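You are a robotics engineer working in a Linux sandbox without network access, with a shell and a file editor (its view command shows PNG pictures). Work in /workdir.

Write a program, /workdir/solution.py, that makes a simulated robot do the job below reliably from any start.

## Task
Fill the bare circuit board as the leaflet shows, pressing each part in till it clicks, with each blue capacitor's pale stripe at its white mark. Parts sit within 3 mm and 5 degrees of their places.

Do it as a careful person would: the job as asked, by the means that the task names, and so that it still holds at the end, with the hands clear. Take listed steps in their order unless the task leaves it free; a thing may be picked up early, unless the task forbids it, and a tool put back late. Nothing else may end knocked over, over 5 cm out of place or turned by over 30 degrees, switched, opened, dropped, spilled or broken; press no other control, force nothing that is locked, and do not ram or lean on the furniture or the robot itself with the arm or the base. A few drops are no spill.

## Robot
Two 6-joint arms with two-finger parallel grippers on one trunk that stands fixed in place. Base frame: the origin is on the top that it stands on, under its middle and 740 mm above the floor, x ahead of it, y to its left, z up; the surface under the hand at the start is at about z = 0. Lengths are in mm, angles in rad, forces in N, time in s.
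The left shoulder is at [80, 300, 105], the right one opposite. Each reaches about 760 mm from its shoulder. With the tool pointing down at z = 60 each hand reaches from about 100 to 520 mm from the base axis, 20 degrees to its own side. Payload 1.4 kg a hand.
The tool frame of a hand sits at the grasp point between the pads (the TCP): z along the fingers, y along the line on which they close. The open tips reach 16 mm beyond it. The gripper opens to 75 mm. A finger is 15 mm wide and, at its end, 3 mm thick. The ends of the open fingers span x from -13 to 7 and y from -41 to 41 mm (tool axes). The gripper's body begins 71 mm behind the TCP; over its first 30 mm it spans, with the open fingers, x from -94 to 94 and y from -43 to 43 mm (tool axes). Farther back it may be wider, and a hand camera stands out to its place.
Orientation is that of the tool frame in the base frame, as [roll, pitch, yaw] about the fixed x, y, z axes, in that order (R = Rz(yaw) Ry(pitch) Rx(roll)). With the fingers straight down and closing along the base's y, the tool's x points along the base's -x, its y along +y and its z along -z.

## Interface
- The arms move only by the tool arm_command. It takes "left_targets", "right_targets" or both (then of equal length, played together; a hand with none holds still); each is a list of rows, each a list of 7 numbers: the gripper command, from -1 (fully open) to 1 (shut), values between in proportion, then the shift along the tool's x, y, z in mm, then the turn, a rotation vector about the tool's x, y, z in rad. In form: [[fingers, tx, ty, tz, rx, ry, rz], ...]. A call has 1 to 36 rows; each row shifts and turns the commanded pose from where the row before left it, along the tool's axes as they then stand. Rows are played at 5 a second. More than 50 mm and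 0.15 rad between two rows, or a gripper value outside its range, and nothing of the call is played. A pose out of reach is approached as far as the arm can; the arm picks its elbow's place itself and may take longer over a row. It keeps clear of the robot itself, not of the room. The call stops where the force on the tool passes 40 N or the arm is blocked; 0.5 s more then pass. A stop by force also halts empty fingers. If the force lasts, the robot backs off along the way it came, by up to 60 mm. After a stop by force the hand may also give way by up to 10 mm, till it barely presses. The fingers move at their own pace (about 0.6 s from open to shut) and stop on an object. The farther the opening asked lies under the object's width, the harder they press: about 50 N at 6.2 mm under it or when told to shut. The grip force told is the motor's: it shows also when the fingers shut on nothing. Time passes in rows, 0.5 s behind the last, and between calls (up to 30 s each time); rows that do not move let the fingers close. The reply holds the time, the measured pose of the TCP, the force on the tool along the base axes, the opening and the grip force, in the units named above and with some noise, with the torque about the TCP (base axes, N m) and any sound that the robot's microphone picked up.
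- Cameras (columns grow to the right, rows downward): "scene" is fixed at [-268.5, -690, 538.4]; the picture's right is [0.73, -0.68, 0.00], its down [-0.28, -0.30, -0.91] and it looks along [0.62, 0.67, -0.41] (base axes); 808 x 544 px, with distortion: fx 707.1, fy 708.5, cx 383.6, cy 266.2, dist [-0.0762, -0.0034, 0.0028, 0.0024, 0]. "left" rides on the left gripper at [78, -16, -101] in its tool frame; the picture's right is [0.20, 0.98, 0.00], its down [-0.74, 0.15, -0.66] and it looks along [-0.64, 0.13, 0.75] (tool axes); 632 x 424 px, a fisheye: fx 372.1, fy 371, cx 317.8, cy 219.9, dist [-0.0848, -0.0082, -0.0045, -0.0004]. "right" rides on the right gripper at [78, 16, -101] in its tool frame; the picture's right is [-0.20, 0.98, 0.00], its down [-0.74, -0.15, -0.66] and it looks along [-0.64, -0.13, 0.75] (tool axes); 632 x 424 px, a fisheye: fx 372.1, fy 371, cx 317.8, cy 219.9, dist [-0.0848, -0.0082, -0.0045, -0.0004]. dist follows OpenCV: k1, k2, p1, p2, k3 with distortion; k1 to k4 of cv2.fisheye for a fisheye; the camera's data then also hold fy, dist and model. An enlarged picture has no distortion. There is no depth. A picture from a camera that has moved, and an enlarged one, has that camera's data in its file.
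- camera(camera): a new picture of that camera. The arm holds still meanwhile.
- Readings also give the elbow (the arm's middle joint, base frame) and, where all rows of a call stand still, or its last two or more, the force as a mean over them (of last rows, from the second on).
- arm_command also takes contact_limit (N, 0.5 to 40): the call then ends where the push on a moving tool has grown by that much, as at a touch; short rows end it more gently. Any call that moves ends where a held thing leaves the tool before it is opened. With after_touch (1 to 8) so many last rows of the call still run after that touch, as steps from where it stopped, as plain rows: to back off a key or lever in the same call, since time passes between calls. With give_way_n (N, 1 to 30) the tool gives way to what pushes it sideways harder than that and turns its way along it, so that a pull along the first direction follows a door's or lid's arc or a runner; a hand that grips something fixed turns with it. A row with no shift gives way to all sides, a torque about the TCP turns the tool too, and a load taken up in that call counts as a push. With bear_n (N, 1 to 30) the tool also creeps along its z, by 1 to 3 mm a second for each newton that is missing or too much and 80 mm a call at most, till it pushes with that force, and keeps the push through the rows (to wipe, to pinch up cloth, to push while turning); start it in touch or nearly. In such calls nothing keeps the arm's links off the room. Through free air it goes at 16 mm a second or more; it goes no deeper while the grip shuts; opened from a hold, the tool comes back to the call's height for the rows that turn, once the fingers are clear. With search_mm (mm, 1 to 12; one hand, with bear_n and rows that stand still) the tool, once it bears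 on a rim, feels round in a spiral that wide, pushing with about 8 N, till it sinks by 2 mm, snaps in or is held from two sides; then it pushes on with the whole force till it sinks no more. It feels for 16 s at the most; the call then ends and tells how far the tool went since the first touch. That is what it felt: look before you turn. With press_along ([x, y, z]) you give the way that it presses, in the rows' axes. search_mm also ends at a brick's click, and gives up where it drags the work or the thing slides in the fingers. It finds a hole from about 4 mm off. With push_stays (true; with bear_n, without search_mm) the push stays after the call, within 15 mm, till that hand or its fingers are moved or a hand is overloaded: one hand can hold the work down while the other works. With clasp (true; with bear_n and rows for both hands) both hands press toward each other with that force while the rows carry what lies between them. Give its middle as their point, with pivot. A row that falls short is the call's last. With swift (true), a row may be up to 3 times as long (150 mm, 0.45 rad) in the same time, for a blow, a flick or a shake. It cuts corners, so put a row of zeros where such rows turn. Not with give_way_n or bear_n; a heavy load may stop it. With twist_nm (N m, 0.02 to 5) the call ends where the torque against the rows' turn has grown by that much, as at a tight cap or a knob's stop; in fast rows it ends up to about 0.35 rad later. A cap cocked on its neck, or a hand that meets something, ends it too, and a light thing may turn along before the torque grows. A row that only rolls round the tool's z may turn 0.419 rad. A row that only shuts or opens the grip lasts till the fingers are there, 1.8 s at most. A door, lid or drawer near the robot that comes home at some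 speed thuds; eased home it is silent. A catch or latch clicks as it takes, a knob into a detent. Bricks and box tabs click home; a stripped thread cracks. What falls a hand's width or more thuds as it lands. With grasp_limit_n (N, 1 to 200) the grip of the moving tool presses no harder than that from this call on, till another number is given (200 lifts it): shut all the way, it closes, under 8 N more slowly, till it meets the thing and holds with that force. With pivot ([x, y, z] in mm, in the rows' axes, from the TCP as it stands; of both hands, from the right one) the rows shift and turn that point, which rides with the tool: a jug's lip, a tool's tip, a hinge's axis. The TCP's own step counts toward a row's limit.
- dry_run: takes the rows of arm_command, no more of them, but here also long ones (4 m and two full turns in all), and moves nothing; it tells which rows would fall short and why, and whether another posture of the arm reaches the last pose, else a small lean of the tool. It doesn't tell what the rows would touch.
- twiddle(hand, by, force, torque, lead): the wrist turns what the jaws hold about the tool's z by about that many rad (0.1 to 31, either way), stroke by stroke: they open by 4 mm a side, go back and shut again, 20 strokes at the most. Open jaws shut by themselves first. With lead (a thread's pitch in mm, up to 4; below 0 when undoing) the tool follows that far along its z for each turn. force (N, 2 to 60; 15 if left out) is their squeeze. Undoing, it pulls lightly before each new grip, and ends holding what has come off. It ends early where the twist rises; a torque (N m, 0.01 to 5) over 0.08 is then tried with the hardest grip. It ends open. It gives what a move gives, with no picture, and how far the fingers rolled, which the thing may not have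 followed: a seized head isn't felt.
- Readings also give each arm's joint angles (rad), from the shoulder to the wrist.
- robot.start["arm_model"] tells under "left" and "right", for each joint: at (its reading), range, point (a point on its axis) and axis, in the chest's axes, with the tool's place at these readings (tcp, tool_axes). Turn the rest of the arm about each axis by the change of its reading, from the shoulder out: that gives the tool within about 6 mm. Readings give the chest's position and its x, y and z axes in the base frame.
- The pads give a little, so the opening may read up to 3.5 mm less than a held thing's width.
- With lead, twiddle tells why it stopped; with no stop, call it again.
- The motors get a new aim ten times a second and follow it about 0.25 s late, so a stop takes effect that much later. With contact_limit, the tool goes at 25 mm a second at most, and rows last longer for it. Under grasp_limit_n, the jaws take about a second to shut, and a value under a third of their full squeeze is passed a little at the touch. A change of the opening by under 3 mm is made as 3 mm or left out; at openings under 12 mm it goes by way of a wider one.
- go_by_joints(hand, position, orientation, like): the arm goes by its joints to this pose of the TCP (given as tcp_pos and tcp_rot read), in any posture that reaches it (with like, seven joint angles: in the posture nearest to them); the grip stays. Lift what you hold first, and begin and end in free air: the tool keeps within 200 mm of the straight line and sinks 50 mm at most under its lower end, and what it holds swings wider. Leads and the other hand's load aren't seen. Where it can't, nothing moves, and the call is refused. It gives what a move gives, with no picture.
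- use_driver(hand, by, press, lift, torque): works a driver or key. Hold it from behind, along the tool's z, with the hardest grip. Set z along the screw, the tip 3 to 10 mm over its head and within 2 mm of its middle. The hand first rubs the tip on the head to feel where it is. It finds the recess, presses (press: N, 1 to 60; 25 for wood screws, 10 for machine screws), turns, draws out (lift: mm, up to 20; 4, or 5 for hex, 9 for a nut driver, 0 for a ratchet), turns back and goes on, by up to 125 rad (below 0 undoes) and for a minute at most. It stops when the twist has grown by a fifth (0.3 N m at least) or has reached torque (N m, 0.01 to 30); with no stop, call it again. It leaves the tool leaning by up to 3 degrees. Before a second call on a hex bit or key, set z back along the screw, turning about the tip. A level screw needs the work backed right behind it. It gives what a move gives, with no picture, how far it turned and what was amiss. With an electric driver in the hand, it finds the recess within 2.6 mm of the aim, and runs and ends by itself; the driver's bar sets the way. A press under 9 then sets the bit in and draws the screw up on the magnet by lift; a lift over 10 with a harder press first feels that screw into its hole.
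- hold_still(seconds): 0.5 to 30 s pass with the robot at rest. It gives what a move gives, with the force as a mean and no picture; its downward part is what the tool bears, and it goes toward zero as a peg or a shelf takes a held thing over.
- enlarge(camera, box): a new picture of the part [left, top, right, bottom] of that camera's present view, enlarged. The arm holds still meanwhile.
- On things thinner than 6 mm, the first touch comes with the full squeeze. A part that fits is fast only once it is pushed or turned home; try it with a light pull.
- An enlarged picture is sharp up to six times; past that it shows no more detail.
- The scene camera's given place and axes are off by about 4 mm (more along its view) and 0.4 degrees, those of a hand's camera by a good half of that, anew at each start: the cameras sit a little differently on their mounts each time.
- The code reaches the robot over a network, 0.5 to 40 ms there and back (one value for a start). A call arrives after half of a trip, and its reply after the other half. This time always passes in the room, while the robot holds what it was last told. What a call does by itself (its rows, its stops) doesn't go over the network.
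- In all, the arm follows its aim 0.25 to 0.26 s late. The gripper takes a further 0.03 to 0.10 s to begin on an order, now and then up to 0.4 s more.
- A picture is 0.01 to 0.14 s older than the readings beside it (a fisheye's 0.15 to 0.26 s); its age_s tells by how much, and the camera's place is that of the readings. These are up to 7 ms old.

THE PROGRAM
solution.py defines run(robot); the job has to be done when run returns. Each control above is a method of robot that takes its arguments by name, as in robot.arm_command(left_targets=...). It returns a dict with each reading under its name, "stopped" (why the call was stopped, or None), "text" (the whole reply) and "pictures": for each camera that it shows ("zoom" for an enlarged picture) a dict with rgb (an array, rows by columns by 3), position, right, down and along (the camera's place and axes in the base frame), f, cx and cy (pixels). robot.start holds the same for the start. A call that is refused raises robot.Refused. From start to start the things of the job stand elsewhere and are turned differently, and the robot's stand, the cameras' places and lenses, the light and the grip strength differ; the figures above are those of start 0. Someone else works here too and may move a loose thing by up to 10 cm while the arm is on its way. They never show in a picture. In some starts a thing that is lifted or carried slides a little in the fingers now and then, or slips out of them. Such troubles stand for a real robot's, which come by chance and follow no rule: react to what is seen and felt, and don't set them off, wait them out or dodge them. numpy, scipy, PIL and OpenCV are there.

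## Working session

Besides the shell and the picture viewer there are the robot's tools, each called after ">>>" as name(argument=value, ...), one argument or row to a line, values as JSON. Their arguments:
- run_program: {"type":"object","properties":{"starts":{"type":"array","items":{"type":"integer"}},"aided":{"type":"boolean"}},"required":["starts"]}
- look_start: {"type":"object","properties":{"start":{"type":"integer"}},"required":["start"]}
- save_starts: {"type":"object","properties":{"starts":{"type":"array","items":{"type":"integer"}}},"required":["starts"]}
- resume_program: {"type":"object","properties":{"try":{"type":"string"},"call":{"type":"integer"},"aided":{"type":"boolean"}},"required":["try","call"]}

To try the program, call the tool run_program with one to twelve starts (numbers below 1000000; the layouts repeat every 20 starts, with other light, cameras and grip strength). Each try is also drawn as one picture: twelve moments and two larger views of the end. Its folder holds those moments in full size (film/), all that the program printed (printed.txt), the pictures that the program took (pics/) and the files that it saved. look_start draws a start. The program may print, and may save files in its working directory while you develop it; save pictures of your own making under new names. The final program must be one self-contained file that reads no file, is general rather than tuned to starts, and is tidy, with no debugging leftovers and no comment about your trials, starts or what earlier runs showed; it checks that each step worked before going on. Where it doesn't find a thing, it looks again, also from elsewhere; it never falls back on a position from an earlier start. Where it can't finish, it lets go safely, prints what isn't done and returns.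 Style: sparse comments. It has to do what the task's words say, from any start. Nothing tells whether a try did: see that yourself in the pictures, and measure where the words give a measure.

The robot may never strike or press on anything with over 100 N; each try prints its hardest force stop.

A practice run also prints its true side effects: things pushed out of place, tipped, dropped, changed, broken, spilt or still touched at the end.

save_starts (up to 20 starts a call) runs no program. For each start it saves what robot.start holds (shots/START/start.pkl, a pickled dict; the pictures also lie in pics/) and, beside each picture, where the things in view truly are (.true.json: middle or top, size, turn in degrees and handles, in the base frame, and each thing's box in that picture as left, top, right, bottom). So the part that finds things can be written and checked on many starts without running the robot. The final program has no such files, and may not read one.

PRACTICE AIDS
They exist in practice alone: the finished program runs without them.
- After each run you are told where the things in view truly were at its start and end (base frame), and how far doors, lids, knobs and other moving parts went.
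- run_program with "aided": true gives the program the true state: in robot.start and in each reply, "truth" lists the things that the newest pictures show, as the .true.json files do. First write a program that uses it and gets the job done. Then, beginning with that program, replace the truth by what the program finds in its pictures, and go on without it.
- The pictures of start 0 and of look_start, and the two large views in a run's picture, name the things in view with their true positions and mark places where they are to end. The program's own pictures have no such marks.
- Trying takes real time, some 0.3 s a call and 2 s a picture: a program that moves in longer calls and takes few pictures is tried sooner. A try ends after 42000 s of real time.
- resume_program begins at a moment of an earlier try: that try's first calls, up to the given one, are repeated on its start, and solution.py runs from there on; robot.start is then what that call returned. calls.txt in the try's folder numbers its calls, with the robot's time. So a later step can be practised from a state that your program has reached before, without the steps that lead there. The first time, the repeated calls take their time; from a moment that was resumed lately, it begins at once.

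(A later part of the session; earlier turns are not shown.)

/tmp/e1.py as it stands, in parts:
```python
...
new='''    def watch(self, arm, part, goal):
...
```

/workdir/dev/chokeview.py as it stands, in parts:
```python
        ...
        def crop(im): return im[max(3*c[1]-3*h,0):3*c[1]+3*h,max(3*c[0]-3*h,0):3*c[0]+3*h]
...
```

>>> run_program(
  starts=[514,604,607,608,610,612],
)

```text
start 514: the program ran to its end; ended at 1969 s after 1054 calls; force stops 0; side effects: none; picture: runs/057_start514/film.png
truly, at the start (base frame, mm): cartridge fuse middle [270.0, -48.0, 20.0], turned -123.0 degrees; white header middle [421.0, 243.0, 20.0], turned 83.0 degrees; red header middle [325.0, -269.0, 20.0], turned 67.0 degrees; film capacitor middle [347.0, 117.0, 21.0], turned 136.0 degrees; film capacitor middle [396.0, -290.0, 21.0], turned 21.0 degrees; power relay middle [357.0, 204.0, 28.0], turned -166.0 degrees; cement resistor middle [378.0, 292.0, 11.0], turned -13.0 degrees; cement resistor middle [355.0, 293.0, 7.0], turned -2.0 degrees; finned rectifier middle [199.0, -152.0, 16.0], turned 60.0 degrees; ring choke middle [464.0, -250.0, 29.0], turned 44.0 degrees; electrolytic capacitor middle [444.0, 151.0, 31.0], turned -88.0 degrees; electrolytic capacitor middle [514.0, 57.0, 31.0], turned -5.0 degrees; electrolytic capacitor middle [455.0, -186.0, 31.0], turned 26.0 degrees; electrolytic capacitor middle [488.0, -378.0, 16.0], turned 134.0 degrees; bare board middle [403.0, -20.0, 38.0], turned -90.0 degrees; board kit pallet middle [493.0, -20.0, 20.0], turned -90.0 degrees
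truly, at the end (base frame, mm): cartridge fuse middle [357.0, -32.0, 42.0], turned -90.0 degrees; white header middle [357.0, 58.0, 37.0], turned 90.0 degrees; red header middle [357.0, -104.0, 37.0], turned 90.0 degrees; film capacitor middle [399.0, -38.0, 41.0], turned 90.0 degrees; film capacitor middle [399.0, 2.0, 41.0], turned -90.0 degrees; power relay middle [399.0, 48.0, 41.0], turned -90.0 degrees; cement resistor middle [357.0, 30.0, 43.0], turned 90.0 degrees; cement resistor middle [357.0, 6.0, 43.0], turned -90.0 degrees; finned rectifier middle [358.0, -76.0, 47.0], turned -90.0 degrees; ring choke middle [399.0, -84.0, 49.0], turned 90.0 degrees; electrolytic capacitor middle [443.0, -83.0, 56.0], turned -90.0 degrees; electrolytic capacitor middle [444.0, -41.0, 56.0], turned -90.0 degrees; electrolytic capacitor middle [443.0, 43.0, 56.0], turned -90.0 degrees; electrolytic capacitor middle [443.0, 2.0, 56.0], turned -90.0 degrees; bare board middle [403.0, -20.0, 38.0], turned -90.0 degrees; board kit pallet middle [493.0, -20.0, 20.0], turned -90.0 degrees
the resistor has shifted in the fingers
the resistor has shifted in the fingers
the left arm cannot go that way
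the right arm stopped: stopped in row 25 (right hand): the held thing left the tool; the commanded pose is now the measured one

start 604: the program ran to its end; ended at 1996 s after 1078 calls; force stops 0; side effects: none; picture: runs/057_start604/film.png
truly, at the start (base frame, mm): cartridge fuse middle [289.0, -92.0, 20.0], turned 139.0 degrees; white header middle [251.0, 86.0, 20.0], turned 0.0 degrees; red header middle [217.0, -148.0, 20.0], turned 112.0 degrees; film capacitor middle [440.0, 170.0, 21.0], turned -13.0 degrees; film capacitor middle [353.0, -257.0, 21.0], turned -19.0 degrees; power relay middle [545.0, 250.0, 28.0], turned -159.0 degrees; cement resistor middle [517.0, 29.0, 20.0], turned -124.0 degrees; cement resistor middle [534.0, 295.0, 5.0], turned -77.0 degrees; finned rectifier middle [201.0, -300.0, 16.0], turned -134.0 degrees; ring choke middle [485.0, -153.0, 28.0], turned -72.0 degrees; electrolytic capacitor middle [535.0, 199.0, 31.0], turned -83.0 degrees; electrolytic capacitor middle [486.0, 111.0, 30.0], turned -99.0 degrees; electrolytic capacitor middle [523.0, -93.0, 31.0], turned -64.0 degrees; electrolytic capacitor middle [470.0, -217.0, 30.0], turned 144.0 degrees; bare board middle [403.0, -20.0, 38.0], turned -90.0 degrees; board kit pallet middle [493.0, -20.0, 20.0], turned -90.0 degrees
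truly, at the end (base frame, mm): cartridge fuse middle [357.0, -32.0, 42.0], turned -90.0 degrees; white header middle [357.0, 58.0, 37.0], turned 90.0 degrees; red header middle [357.0, -104.0, 37.0], turned -90.0 degrees; film capacitor middle [399.0, -38.0, 41.0], turned -90.0 degrees; film capacitor middle [399.0, 2.0, 41.0], turned 90.0 degrees; power relay middle [400.0, 48.0, 41.0], turned -90.0 degrees; cement resistor middle [357.0, 30.0, 43.0], turned -90.0 degrees; cement resistor middle [357.0, 6.0, 43.0], turned -90.0 degrees; finned rectifier middle [359.0, -76.0, 47.0], turned -90.0 degrees; ring choke middle [399.0, -84.0, 49.0], turned 90.0 degrees; electrolytic capacitor middle [444.0, -41.0, 56.0], turned -90.0 degrees; electrolytic capacitor middle [444.0, 1.0, 56.0], turned -90.0 degrees; electrolytic capacitor middle [445.0, -83.0, 56.0], turned -90.0 degrees; electrolytic capacitor middle [445.0, 43.0, 56.0], turned -90.0 degrees; bare board middle [403.0, -20.0, 38.0], turned -90.0 degrees; board kit pallet middle [493.0, -20.0, 20.0], turned -90.0 degrees
the relay has shifted in the fingers
the relay has shifted in the fingers
there is no way to handle the rectifier
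the rectifier is not where it was

start 607: the program ran to its end; ended at 1971 s after 1087 calls; force stops 0; side effects: none; picture: runs/057_start607/film.png
truly, at the start (base frame, mm): cartridge fuse middle [267.0, -18.0, 20.0], turned 171.0 degrees; white header middle [348.0, -179.0, 20.0], turned 78.0 degrees; red header middle [239.0, -223.0, 20.0], turned -14.0 degrees; film capacitor middle [393.0, 182.0, 21.0], turned 165.0 degrees; film capacitor middle [374.0, -333.0, 12.0], turned 93.0 degrees; power relay middle [524.0, 4.0, 28.0], turned -109.0 degrees; cement resistor middle [329.0, 155.0, 20.0], turned 149.0 degrees; cement resistor middle [250.0, 80.0, 20.0], turned 130.0 degrees; finned rectifier middle [427.0, -177.0, 23.0], turned -80.0 degrees; ring choke middle [501.0, -53.0, 25.0], turned 4.0 degrees; electrolytic capacitor middle [483.0, 250.0, 31.0], turned 66.0 degrees; electrolytic capacitor middle [533.0, 106.0, 31.0], turned -5.0 degrees; electrolytic capacitor middle [527.0, -148.0, 31.0], turned 16.0 degrees; electrolytic capacitor middle [517.0, -220.0, 31.0], turned -79.0 degrees; bare board middle [403.0, -20.0, 38.0], turned -90.0 degrees; board kit pallet middle [493.0, -20.0, 20.0], turned -90.0 degrees
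truly, at the end (base frame, mm): cartridge fuse middle [357.0, -33.0, 42.0], turned -90.0 degrees; white header middle [357.0, 58.0, 37.0], turned 90.0 degrees; red header middle [357.0, -104.0, 37.0], turned -89.0 degrees; film capacitor middle [399.0, -38.0, 41.0], turned -90.0 degrees; film capacitor middle [399.0, 2.0, 41.0], turned -90.0 degrees; power relay middle [399.0, 48.0, 41.0], turned -90.0 degrees; cement resistor middle [357.0, 29.0, 43.0], turned 90.0 degrees; cement resistor middle [357.0, 5.0, 43.0], turned 90.0 degrees; finned rectifier middle [359.0, -76.0, 47.0], turned -90.0 degrees; ring choke middle [399.0, -84.0, 49.0], turned 90.0 degrees; electrolytic capacitor middle [444.0, -83.0, 56.0], turned -90.0 degrees; electrolytic capacitor middle [444.0, -42.0, 56.0], turned -90.0 degrees; electrolytic capacitor middle [444.0, 43.0, 56.0], turned -90.0 degrees; electrolytic capacitor middle [444.0, 1.0, 56.0], turned -90.0 degrees; bare board middle [403.0, -20.0, 38.0], turned -90.0 degrees; board kit pallet middle [493.0, -20.0, 20.0], turned -90.0 degrees
the left hand did not get hold of the capacitor

start 608: the program ran to its end; ended at 1946 s after 1030 calls; force stops 0; side effects: none; picture: runs/057_start608/film.png
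truly, at the start (base frame, mm): cartridge fuse middle [546.0, -221.0, 20.0], turned -33.0 degrees; red header middle [198.0, 16.0, 5.0], turned 26.0 degrees; film capacitor middle [429.0, 227.0, 21.0], turned -171.0 degrees; film capacitor middle [362.0, -254.0, 21.0], turned 6.0 degrees; power relay middle [193.0, 215.0, 14.0], turned 78.0 degrees; cement resistor middle [193.0, 126.0, 5.0], turned 1.0 degrees; cement resistor middle [522.0, 125.0, 20.0], turned -4.0 degrees; finned rectifier middle [395.0, -286.0, 14.0], turned 10.0 degrees; ring choke middle [472.0, -285.0, 17.0], turned -47.0 degrees; electrolytic capacitor middle [543.0, 281.0, 31.0], turned 28.0 degrees; electrolytic capacitor middle [488.0, 190.0, 45.0], turned -90.0 degrees; electrolytic capacitor middle [502.0, -168.0, 30.0], turned -63.0 degrees; electrolytic capacitor middle [528.0, -299.0, 15.0], turned -102.0 degrees; bare board middle [403.0, 30.0, 38.0], turned -90.0 degrees; board kit pallet middle [493.0, 30.0, 20.0], turned -90.0 degrees; leaflet middle [664.0, 30.0, 148.0], turned -90.0 degrees
truly, at the end (base frame, mm): cartridge fuse middle [357.0, 17.0, 42.0], turned 90.0 degrees; white header middle [357.0, 108.0, 37.0], turned -90.0 degrees; red header middle [357.0, -54.0, 37.0], turned 90.0 degrees; film capacitor middle [399.0, 12.0, 41.0], turned 90.0 degrees; film capacitor middle [399.0, 51.0, 41.0], turned -90.0 degrees; power relay middle [399.0, 98.0, 41.0], turned -90.0 degrees; cement resistor middle [357.0, 80.0, 43.0], turned -90.0 degrees; cement resistor middle [357.0, 56.0, 43.0], turned -90.0 degrees; finned rectifier middle [358.0, -26.0, 47.0], turned -90.0 degrees; ring choke middle [399.0, -34.0, 49.0], turned 90.0 degrees; electrolytic capacitor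 middle [444.0, -33.0, 56.0], turned -90.0 degrees; electrolytic capacitor middle [443.0, 93.0, 56.0], turned -90.0 degrees; electrolytic capacitor middle [444.0, 51.0, 56.0], turned -90.0 degrees; electrolytic capacitor middle [444.0, 8.0, 56.0], turned -90.0 degrees; bare board middle [403.0, 30.0, 38.0], turned -90.0 degrees; board kit pallet middle [493.0, 30.0, 20.0], turned -90.0 degrees
the fuse is not where it was

start 610: the program ran to its end; ended at 1961 s after 1058 calls; force stops 0; side effects: none; picture: runs/057_start610/film.png
truly, at the start (base frame, mm): cartridge fuse middle [543.0, -364.0, 20.0], turned -180.0 degrees; white header middle [438.0, 81.0, 20.0], turned -33.0 degrees; red header middle [231.0, -310.0, 20.0], turned -69.0 degrees; film capacitor middle [431.0, 148.0, 21.0], turned -167.0 degrees; film capacitor middle [359.0, -275.0, 21.0], turned 42.0 degrees; power relay middle [280.0, 210.0, 28.0], turned -175.0 degrees; cement resistor middle [197.0, -121.0, 5.0], turned 148.0 degrees; cement resistor middle [314.0, 15.0, 20.0], turned -51.0 degrees; finned rectifier middle [302.0, -95.0, 23.0], turned 80.0 degrees; ring choke middle [163.0, -11.0, 10.0], turned -67.0 degrees; electrolytic capacitor middle [530.0, 205.0, 31.0], turned 115.0 degrees; electrolytic capacitor middle [524.0, 132.0, 31.0], turned 64.0 degrees; electrolytic capacitor middle [523.0, -140.0, 31.0], turned 113.0 degrees; electrolytic capacitor middle [449.0, -277.0, 31.0], turned 25.0 degrees; bare board middle [403.0, -70.0, 38.0], turned -90.0 degrees; board kit pallet middle [493.0, -70.0, 20.0], turned -90.0 degrees
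truly, at the end (base frame, mm): cartridge fuse middle [357.0, -82.0, 42.0], turned -90.0 degrees; white header middle [357.0, 8.0, 37.0], turned 90.0 degrees; red header middle [357.0, -154.0, 37.0], turned 89.0 degrees; film capacitor middle [399.0, -88.0, 41.0], turned 90.0 degrees; film capacitor middle [399.0, -48.0, 41.0], turned 90.0 degrees; power relay middle [399.0, -2.0, 41.0], turned -90.0 degrees; cement resistor middle [357.0, -20.0, 43.0], turned 90.0 degrees; cement resistor middle [357.0, -44.0, 43.0], turned -90.0 degrees; finned rectifier middle [358.0, -126.0, 47.0], turned -90.0 degrees; ring choke middle [399.0, -134.0, 49.0], turned -90.0 degrees; electrolytic capacitor middle [443.0, -91.0, 56.0], turned -90.0 degrees; electrolytic capacitor middle [444.0, -133.0, 56.0], turned -90.0 degrees; electrolytic capacitor middle [443.0, -49.0, 56.0], turned -90.0 degrees; electrolytic capacitor middle [443.0, -7.0, 56.0], turned -90.0 degrees; bare board middle [403.0, -70.0, 38.0], turned -90.0 degrees; board kit pallet middle [493.0, -70.0, 20.0], turned -90.0 degrees
the red header is not where it was

start 612: the program ran to its end; ended at 1951 s after 1015 calls; force stops 0; side effects: none; picture: runs/057_start612/film.png
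truly, at the start (base frame, mm): cartridge fuse middle [233.0, -206.0, 20.0], turned 87.0 degrees; white header middle [286.0, -34.0, 20.0], turned -106.0 degrees; red header middle [203.0, -259.0, 6.0], turned 154.0 degrees; film capacitor middle [366.0, 224.0, 21.0], turned -7.0 degrees; film capacitor middle [346.0, -301.0, 21.0], turned -107.0 degrees; power relay middle [265.0, 133.0, 28.0], turned 145.0 degrees; cement resistor middle [216.0, -117.0, 20.0], turned 158.0 degrees; cement resistor middle [544.0, 161.0, 20.0], turned 150.0 degrees; finned rectifier middle [521.0, -228.0, 23.0], turned 48.0 degrees; ring choke middle [271.0, -89.0, 25.0], turned 6.0 degrees; electrolytic capacitor middle [567.0, 251.0, 31.0], turned 9.0 degrees; electrolytic capacitor middle [472.0, 110.0, 30.0], turned -129.0 degrees; electrolytic capacitor middle [443.0, -205.0, 31.0], turned 141.0 degrees; electrolytic capacitor middle [442.0, -266.0, 31.0], turned 117.0 degrees; bare board middle [403.0, -20.0, 38.0], turned -90.0 degrees; board kit pallet middle [493.0, -20.0, 20.0], turned -90.0 degrees
truly, at the end (base frame, mm): cartridge fuse middle [357.0, -33.0, 42.0], turned 90.0 degrees; white header middle [358.0, 58.0, 37.0], turned 90.0 degrees; red header middle [357.0, -104.0, 37.0], turned -90.0 degrees; film capacitor middle [399.0, -38.0, 41.0], turned 90.0 degrees; film capacitor middle [400.0, 1.0, 41.0], turned -90.0 degrees; power relay middle [399.0, 48.0, 41.0], turned -90.0 degrees; cement resistor middle [358.0, 29.0, 43.0], turned -90.0 degrees; cement resistor middle [358.0, 6.0, 43.0], turned 90.0 degrees; finned rectifier middle [359.0, -76.0, 47.0], turned -89.0 degrees; ring choke middle [399.0, -84.0, 49.0], turned 90.0 degrees; electrolytic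 capacitor middle [444.0, -83.0, 56.0], turned -90.0 degrees; electrolytic capacitor middle [445.0, -41.0, 56.0], turned -90.0 degrees; electrolytic capacitor middle [445.0, 43.0, 56.0], turned -90.0 degrees; electrolytic capacitor middle [444.0, 1.0, 56.0], turned -90.0 degrees; bare board middle [403.0, -20.0, 38.0], turned -90.0 degrees; board kit pallet middle [493.0, -20.0, 20.0], turned -90.0 degrees
```

```bash
cd /workdir; cmp solution.py dev/final_056.py && echo same
```

```text
same
```

View /workdir/runs/057_start514/film.png

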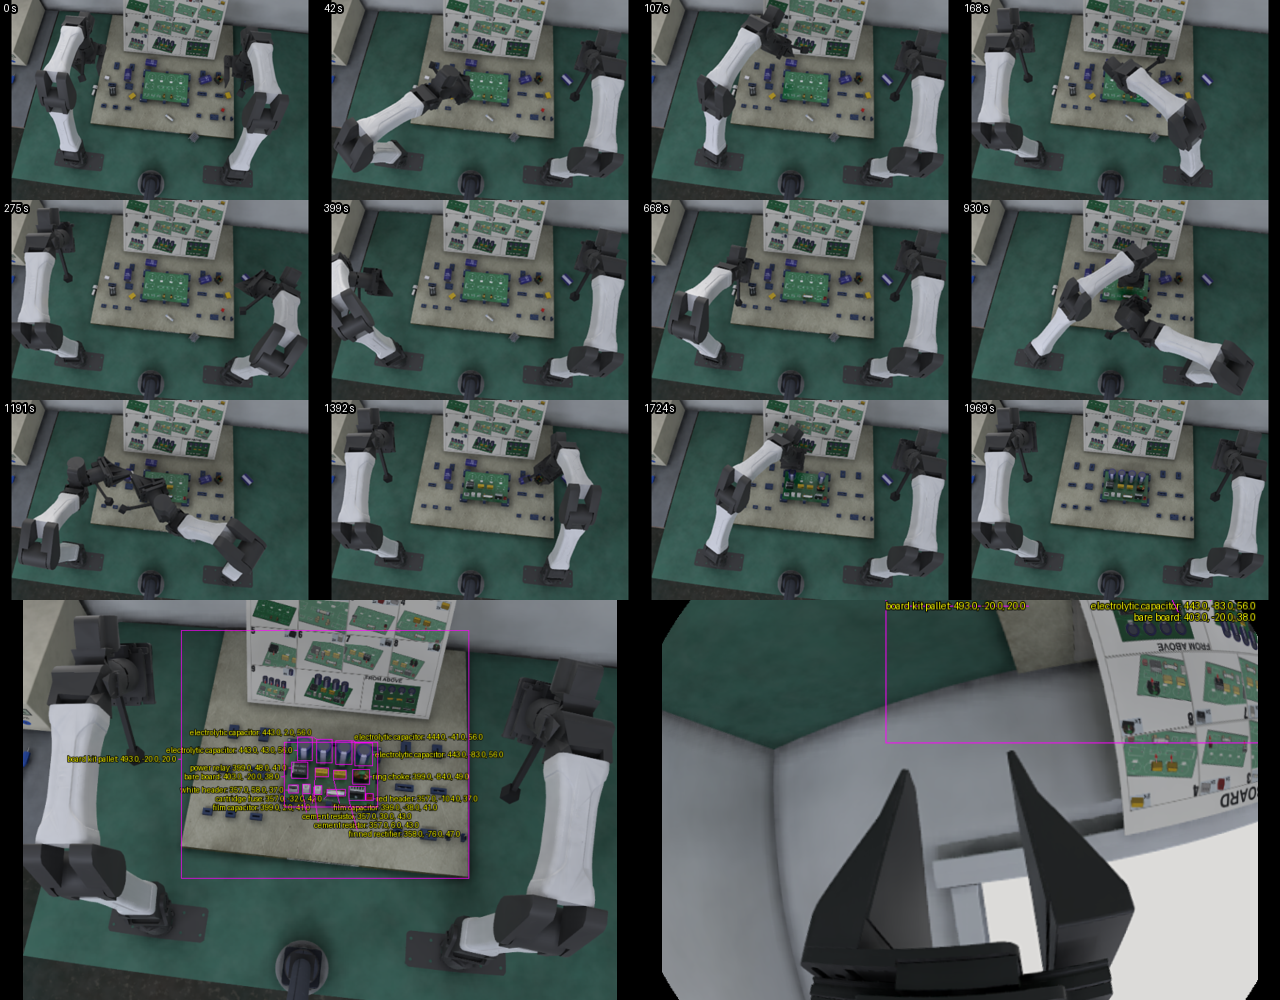

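>>> run_program(
  starts=[613,615,616,617,619,634],
)

```text
start 613: the program ran to its end; ended at 1784 s after 977 calls; force stops 0; side effects: none; picture: runs/058_start613/film.png
truly, at the start (base frame, mm): cartridge fuse middle [125.0, -171.0, 5.0], turned 56.0 degrees; white header middle [428.0, 244.0, 10.0], turned -70.0 degrees; red header middle [162.0, -117.0, 20.0], turned 70.0 degrees; film capacitor middle [280.0, 172.0, 21.0], turned -138.0 degrees; film capacitor middle [346.0, -351.0, 21.0], turned -148.0 degrees; power relay middle [203.0, 162.0, 28.0], turned -29.0 degrees; cement resistor middle [381.0, 214.0, 20.0], turned -65.0 degrees; cement resistor middle [403.0, 48.0, 20.0], turned 76.0 degrees; finned rectifier middle [363.0, -298.0, 33.0], turned -61.0 degrees; ring choke middle [380.0, -214.0, 25.0], turned -117.0 degrees; electrolytic capacitor middle [383.0, 169.0, 31.0], turned -90.0 degrees; electrolytic capacitor middle [459.0, 118.0, 30.0], turned -81.0 degrees; electrolytic capacitor middle [478.0, -171.0, 31.0], turned -53.0 degrees; electrolytic capacitor middle [404.0, -279.0, 31.0], turned -61.0 degrees; bare board middle [353.0, -70.0, 38.0], turned -90.0 degrees; board kit pallet middle [443.0, -70.0, 20.0], turned -90.0 degrees
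truly, at the end (base frame, mm): cartridge fuse middle [307.0, -82.0, 42.0], turned 90.0 degrees; white header middle [307.0, 8.0, 37.0], turned -90.0 degrees; red header middle [307.0, -154.0, 37.0], turned -90.0 degrees; film capacitor middle [349.0, -48.0, 41.0], turned 90.0 degrees; film capacitor middle [349.0, -88.0, 41.0], turned 90.0 degrees; power relay middle [349.0, -2.0, 41.0], turned -90.0 degrees; cement resistor middle [307.0, -20.0, 43.0], turned 90.0 degrees; cement resistor middle [307.0, -44.0, 43.0], turned 90.0 degrees; finned rectifier middle [309.0, -126.0, 47.0], turned -90.0 degrees; ring choke middle [349.0, -134.0, 49.0], turned -90.0 degrees; electrolytic capacitor middle [394.0, -91.0, 56.0], turned -90.0 degrees; electrolytic capacitor middle [394.0, -49.0, 56.0], turned -90.0 degrees; electrolytic capacitor middle [395.0, -133.0, 56.0], turned -90.0 degrees; electrolytic capacitor middle [394.0, -7.0, 56.0], turned -90.0 degrees; bare board middle [353.0, -70.0, 38.0], turned -90.0 degrees; leaflet middle [614.0, -70.0, 148.0], turned -90.0 degrees

start 615: the program ran to its end; ended at 2042 s after 1130 calls; force stops 0; side effects: none; picture: runs/058_start615/film.png
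truly, at the start (base frame, mm): cartridge fuse middle [524.0, -253.0, 20.0], turned 147.0 degrees; white header middle [346.0, 79.0, 20.0], turned 130.0 degrees; red header middle [382.0, -278.0, 20.0], turned 41.0 degrees; film capacitor middle [360.0, 169.0, 21.0], turned 149.0 degrees; film capacitor middle [445.0, -377.0, 16.0], turned 34.0 degrees; power relay middle [443.0, 248.0, 16.0], turned 76.0 degrees; cement resistor middle [347.0, -202.0, 20.0], turned 101.0 degrees; cement resistor middle [486.0, 202.0, 20.0], turned 52.0 degrees; finned rectifier middle [196.0, -252.0, 13.0], turned 61.0 degrees; ring choke middle [498.0, 3.0, 25.0], turned -157.0 degrees; electrolytic capacitor middle [522.0, 162.0, 30.0], turned 162.0 degrees; electrolytic capacitor middle [517.0, 66.0, 31.0], turned 160.0 degrees; electrolytic capacitor middle [471.0, -199.0, 30.0], turned 122.0 degrees; electrolytic capacitor middle [499.0, -301.0, 45.0], turned -90.0 degrees; bare board middle [403.0, -70.0, 38.0], turned -90.0 degrees; board kit pallet middle [493.0, -70.0, 20.0], turned -90.0 degrees
truly, at the end (base frame, mm): cartridge fuse middle [357.0, -83.0, 42.0], turned -90.0 degrees; white header middle [357.0, 8.0, 37.0], turned 90.0 degrees; red header middle [357.0, -154.0, 37.0], turned 90.0 degrees; film capacitor middle [399.0, -88.0, 41.0], turned -90.0 degrees; film capacitor middle [399.0, -48.0, 41.0], turned 90.0 degrees; power relay middle [399.0, -2.0, 41.0], turned -90.0 degrees; cement resistor middle [357.0, -20.0, 43.0], turned -90.0 degrees; cement resistor middle [357.0, -45.0, 43.0], turned 90.0 degrees; finned rectifier middle [358.0, -126.0, 47.0], turned -90.0 degrees; ring choke middle [399.0, -134.0, 49.0], turned -90.0 degrees; electrolytic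 capacitor middle [444.0, -91.0, 56.0], turned -90.0 degrees; electrolytic capacitor middle [444.0, -49.0, 56.0], turned -90.0 degrees; electrolytic capacitor middle [444.0, -7.0, 56.0], turned -90.0 degrees; electrolytic capacitor middle [444.0, -133.0, 56.0], turned -90.0 degrees; bare board middle [403.0, -70.0, 38.0], turned -90.0 degrees; board kit pallet middle [493.0, -70.0, 20.0], turned -90.0 degrees
the red header is not where it was

start 616: the program ran to its end; ended at 1856 s after 999 calls; force stops 0; side effects: none; picture: runs/058_start616/film.png
truly, at the start (base frame, mm): cartridge fuse middle [566.0, -288.0, 20.0], turned 75.0 degrees; white header middle [241.0, 29.0, 20.0], turned 17.0 degrees; red header middle [373.0, -300.0, 20.0], turned -47.0 degrees; film capacitor middle [360.0, 249.0, 21.0], turned -90.0 degrees; film capacitor middle [417.0, -335.0, 13.0], turned 11.0 degrees; power relay middle [304.0, -77.0, 28.0], turned -116.0 degrees; cement resistor middle [544.0, 151.0, 20.0], turned -44.0 degrees; cement resistor middle [313.0, 191.0, 22.0], turned 101.0 degrees; finned rectifier middle [307.0, -332.0, 16.0], turned 33.0 degrees; ring choke middle [243.0, -232.0, 25.0], turned 140.0 degrees; electrolytic capacitor middle [435.0, 248.0, 31.0], turned -11.0 degrees; electrolytic capacitor middle [461.0, 180.0, 31.0], turned 93.0 degrees; electrolytic capacitor middle [428.0, -200.0, 31.0], turned -84.0 degrees; electrolytic capacitor middle [422.0, -284.0, 31.0], turned -164.0 degrees; bare board middle [403.0, -20.0, 38.0], turned -90.0 degrees; board kit pallet middle [493.0, -20.0, 20.0], turned -90.0 degrees
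truly, at the end (base frame, mm): cartridge fuse middle [357.0, -32.0, 42.0], turned -90.0 degrees; white header middle [357.0, 58.0, 37.0], turned 90.0 degrees; red header middle [357.0, -104.0, 37.0], turned -89.0 degrees; film capacitor middle [399.0, -38.0, 41.0], turned -90.0 degrees; film capacitor middle [399.0, 2.0, 41.0], turned -90.0 degrees; power relay middle [399.0, 48.0, 41.0], turned -90.0 degrees; cement resistor middle [357.0, 5.0, 43.0], turned 90.0 degrees; cement resistor middle [357.0, 30.0, 43.0], turned -90.0 degrees; finned rectifier middle [358.0, -76.0, 47.0], turned -90.0 degrees; ring choke middle [399.0, -84.0, 49.0], turned 90.0 degrees; electrolytic capacitor middle [444.0, -41.0, 56.0], turned -90.0 degrees; electrolytic capacitor middle [444.0, -83.0, 56.0], turned -90.0 degrees; electrolytic capacitor middle [444.0, 1.0, 56.0], turned -90.0 degrees; electrolytic capacitor middle [444.0, 43.0, 56.0], turned -90.0 degrees; bare board middle [403.0, -20.0, 38.0], turned -90.0 degrees; board kit pallet middle [493.0, -20.0, 20.0], turned -90.0 degrees

start 617: the program ran to its end; ended at 2111 s after 1166 calls; force stops 0; side effects: none; picture: runs/058_start617/film.png
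truly, at the start (base frame, mm): cartridge fuse middle [456.0, -215.0, 20.0], turned 45.0 degrees; red header middle [502.0, 127.0, 20.0], turned 86.0 degrees; film capacitor middle [332.0, 320.0, 21.0], turned 36.0 degrees; film capacitor middle [326.0, -228.0, 13.0], turned 164.0 degrees; power relay middle [179.0, 5.0, 16.0], turned -153.0 degrees; cement resistor middle [275.0, 320.0, 20.0], turned -147.0 degrees; cement resistor middle [246.0, 245.0, 20.0], turned 9.0 degrees; finned rectifier middle [411.0, -196.0, 23.0], turned -170.0 degrees; ring choke middle [247.0, -184.0, 25.0], turned 97.0 degrees; electrolytic capacitor middle [440.0, 317.0, 30.0], turned -108.0 degrees; electrolytic capacitor middle [509.0, 190.0, 31.0], turned -81.0 degrees; electrolytic capacitor middle [428.0, -81.0, 31.0], turned 14.0 degrees; electrolytic capacitor middle [436.0, -145.0, 31.0], turned 160.0 degrees; bare board middle [403.0, 80.0, 38.0], turned -90.0 degrees; board kit pallet middle [493.0, 80.0, 20.0], turned -90.0 degrees; leaflet middle [664.0, 80.0, 148.0], turned -90.0 degrees
truly, at the end (base frame, mm): cartridge fuse middle [357.0, 68.0, 42.0], turned 90.0 degrees; white header middle [357.0, 158.0, 37.0], turned 90.0 degrees; red header middle [357.0, -4.0, 37.0], turned -89.0 degrees; film capacitor middle [399.0, 62.0, 41.0], turned 90.0 degrees; film capacitor middle [399.0, 102.0, 41.0], turned 90.0 degrees; power relay middle [399.0, 148.0, 41.0], turned -90.0 degrees; cement resistor middle [357.0, 130.0, 43.0], turned 90.0 degrees; cement resistor middle [357.0, 106.0, 43.0], turned -90.0 degrees; finned rectifier middle [358.0, 24.0, 47.0], turned -90.0 degrees; ring choke middle [399.0, 16.0, 49.0], turned -90.0 degrees; electrolytic capacitor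 middle [444.0, 59.0, 56.0], turned -90.0 degrees; electrolytic capacitor middle [443.0, 17.0, 56.0], turned -90.0 degrees; electrolytic capacitor middle [443.0, 143.0, 56.0], turned -90.0 degrees; electrolytic capacitor middle [444.0, 101.0, 56.0], turned -90.0 degrees; bare board middle [403.0, 80.0, 38.0], turned -90.0 degrees; board kit pallet middle [493.0, 80.0, 20.0], turned -90.0 degrees
the relay is not where it was

start 619: the program ran to its end; ended at 1797 s after 978 calls; force stops 1, the hardest at 40 N; side effects: none; picture: runs/058_start619/film.png
truly, at the start (base frame, mm): cartridge fuse middle [325.0, -292.0, 20.0], turned -94.0 degrees; white header middle [357.0, -176.0, 20.0], turned -97.0 degrees; red header middle [392.0, 107.0, 20.0], turned -142.0 degrees; film capacitor middle [388.0, 246.0, 21.0], turned 84.0 degrees; film capacitor middle [393.0, -255.0, 30.0], turned -90.0 degrees; power relay middle [239.0, 251.0, 28.0], turned 74.0 degrees; cement resistor middle [325.0, 108.0, 20.0], turned 141.0 degrees; cement resistor middle [415.0, 275.0, 20.0], turned 93.0 degrees; finned rectifier middle [528.0, -63.0, 23.0], turned -109.0 degrees; ring choke middle [570.0, -286.0, 25.0], turned -98.0 degrees; electrolytic capacitor middle [532.0, 145.0, 31.0], turned -101.0 degrees; electrolytic capacitor middle [527.0, 89.0, 31.0], turned -116.0 degrees; electrolytic capacitor middle [455.0, -222.0, 31.0], turned 95.0 degrees; electrolytic capacitor middle [440.0, -309.0, 31.0], turned 15.0 degrees; bare board middle [403.0, -20.0, 38.0], turned -90.0 degrees; board kit pallet middle [493.0, -20.0, 20.0], turned -90.0 degrees
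truly, at the end (base frame, mm): cartridge fuse middle [357.0, -33.0, 42.0], turned 90.0 degrees; white header middle [357.0, 58.0, 37.0], turned 90.0 degrees; red header middle [357.0, -104.0, 37.0], turned 90.0 degrees; film capacitor middle [399.0, -38.0, 41.0], turned 90.0 degrees; film capacitor middle [399.0, 1.0, 41.0], turned -90.0 degrees; power relay middle [399.0, 48.0, 41.0], turned -90.0 degrees; cement resistor middle [357.0, 29.0, 43.0], turned 90.0 degrees; cement resistor middle [357.0, 5.0, 43.0], turned -90.0 degrees; finned rectifier middle [358.0, -76.0, 47.0], turned -89.0 degrees; ring choke middle [399.0, -84.0, 49.0], turned 90.0 degrees; electrolytic capacitor middle [443.0, -83.0, 56.0], turned -90.0 degrees; electrolytic capacitor middle [444.0, -41.0, 56.0], turned -90.0 degrees; electrolytic capacitor middle [444.0, 1.0, 56.0], turned -90.0 degrees; electrolytic capacitor middle [444.0, 43.0, 56.0], turned -90.0 degrees; bare board middle [403.0, -20.0, 38.0], turned -90.0 degrees; board kit pallet middle [493.0, -20.0, 20.0], turned -90.0 degrees
the capacitor is not where it was

start 634: the program ran to its end; ended at 1843 s after 969 calls; force stops 0; side effects: none; picture: runs/058_start634/film.png
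truly, at the start (base frame, mm): cartridge fuse middle [270.0, -48.0, 20.0], turned -123.0 degrees; white header middle [421.0, 243.0, 20.0], turned 83.0 degrees; red header middle [325.0, -269.0, 20.0], turned 67.0 degrees; film capacitor middle [347.0, 117.0, 21.0], turned 136.0 degrees; film capacitor middle [396.0, -290.0, 21.0], turned 21.0 degrees; power relay middle [357.0, 204.0, 28.0], turned -166.0 degrees; cement resistor middle [378.0, 292.0, 11.0], turned -13.0 degrees; cement resistor middle [355.0, 293.0, 7.0], turned -2.0 degrees; finned rectifier middle [199.0, -152.0, 16.0], turned 60.0 degrees; ring choke middle [464.0, -250.0, 29.0], turned 44.0 degrees; electrolytic capacitor middle [444.0, 151.0, 31.0], turned -88.0 degrees; electrolytic capacitor middle [514.0, 57.0, 31.0], turned -5.0 degrees; electrolytic capacitor middle [455.0, -186.0, 31.0], turned 26.0 degrees; electrolytic capacitor middle [488.0, -378.0, 16.0], turned 134.0 degrees; bare board middle [403.0, -20.0, 38.0], turned -90.0 degrees; board kit pallet middle [493.0, -20.0, 20.0], turned -90.0 degrees
truly, at the end (base frame, mm): cartridge fuse middle [357.0, -31.0, 42.0], turned -90.0 degrees; white header middle [357.0, 58.0, 37.0], turned 90.0 degrees; red header middle [356.0, -104.0, 37.0], turned -90.0 degrees; film capacitor middle [399.0, -38.0, 41.0], turned -90.0 degrees; film capacitor middle [399.0, 2.0, 41.0], turned -90.0 degrees; power relay middle [399.0, 48.0, 41.0], turned -90.0 degrees; cement resistor middle [357.0, 30.0, 43.0], turned -90.0 degrees; cement resistor middle [357.0, 6.0, 43.0], turned 90.0 degrees; finned rectifier middle [358.0, -76.0, 47.0], turned -90.0 degrees; ring choke middle [398.0, -84.0, 49.0], turned -90.0 degrees; electrolytic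 capacitor middle [443.0, -83.0, 56.0], turned -90.0 degrees; electrolytic capacitor middle [443.0, -41.0, 56.0], turned -90.0 degrees; electrolytic capacitor middle [444.0, 43.0, 56.0], turned -90.0 degrees; electrolytic capacitor middle [443.0, 1.0, 56.0], turned -90.0 degrees; bare board middle [403.0, -20.0, 38.0], turned -90.0 degrees; board kit pallet middle [493.0, -20.0, 20.0], turned -90.0 degrees
the left arm stopped: stopped in row 5 (left hand): the held thing left the tool; the commanded pose is now the measured one
```

```bash
cd /workdir; cat > dev/ends.py <<'E'
import glob,sys
from PIL import Image, ImageDraw
runs=[r for a in sys.argv[1:] for r in sorted(glob.glob(f'runs/{a}_*'))]
out=Image.new('RGB',(1600,260*((len(runs)+3)//4)))
for i,r in enumerate(runs):
    c=Image.open(sorted(glob.glob(r+'/film/*.png'))[-1]).convert('RGB'); w,h=c.size
    c=c.crop((int(.33*w),int(.24*h),int(.75*w),int(.66*h))).resize((400,260),Image.LANCZOS)
    ImageDraw.Draw(c).text((3,3),r[-3:],fill=(255,0,0)); out.paste(c,(i%4*400,i//4*260))
out.save('dev/s1.png')
E
python dev/ends.py 057 058
```

```text
(no output)
```

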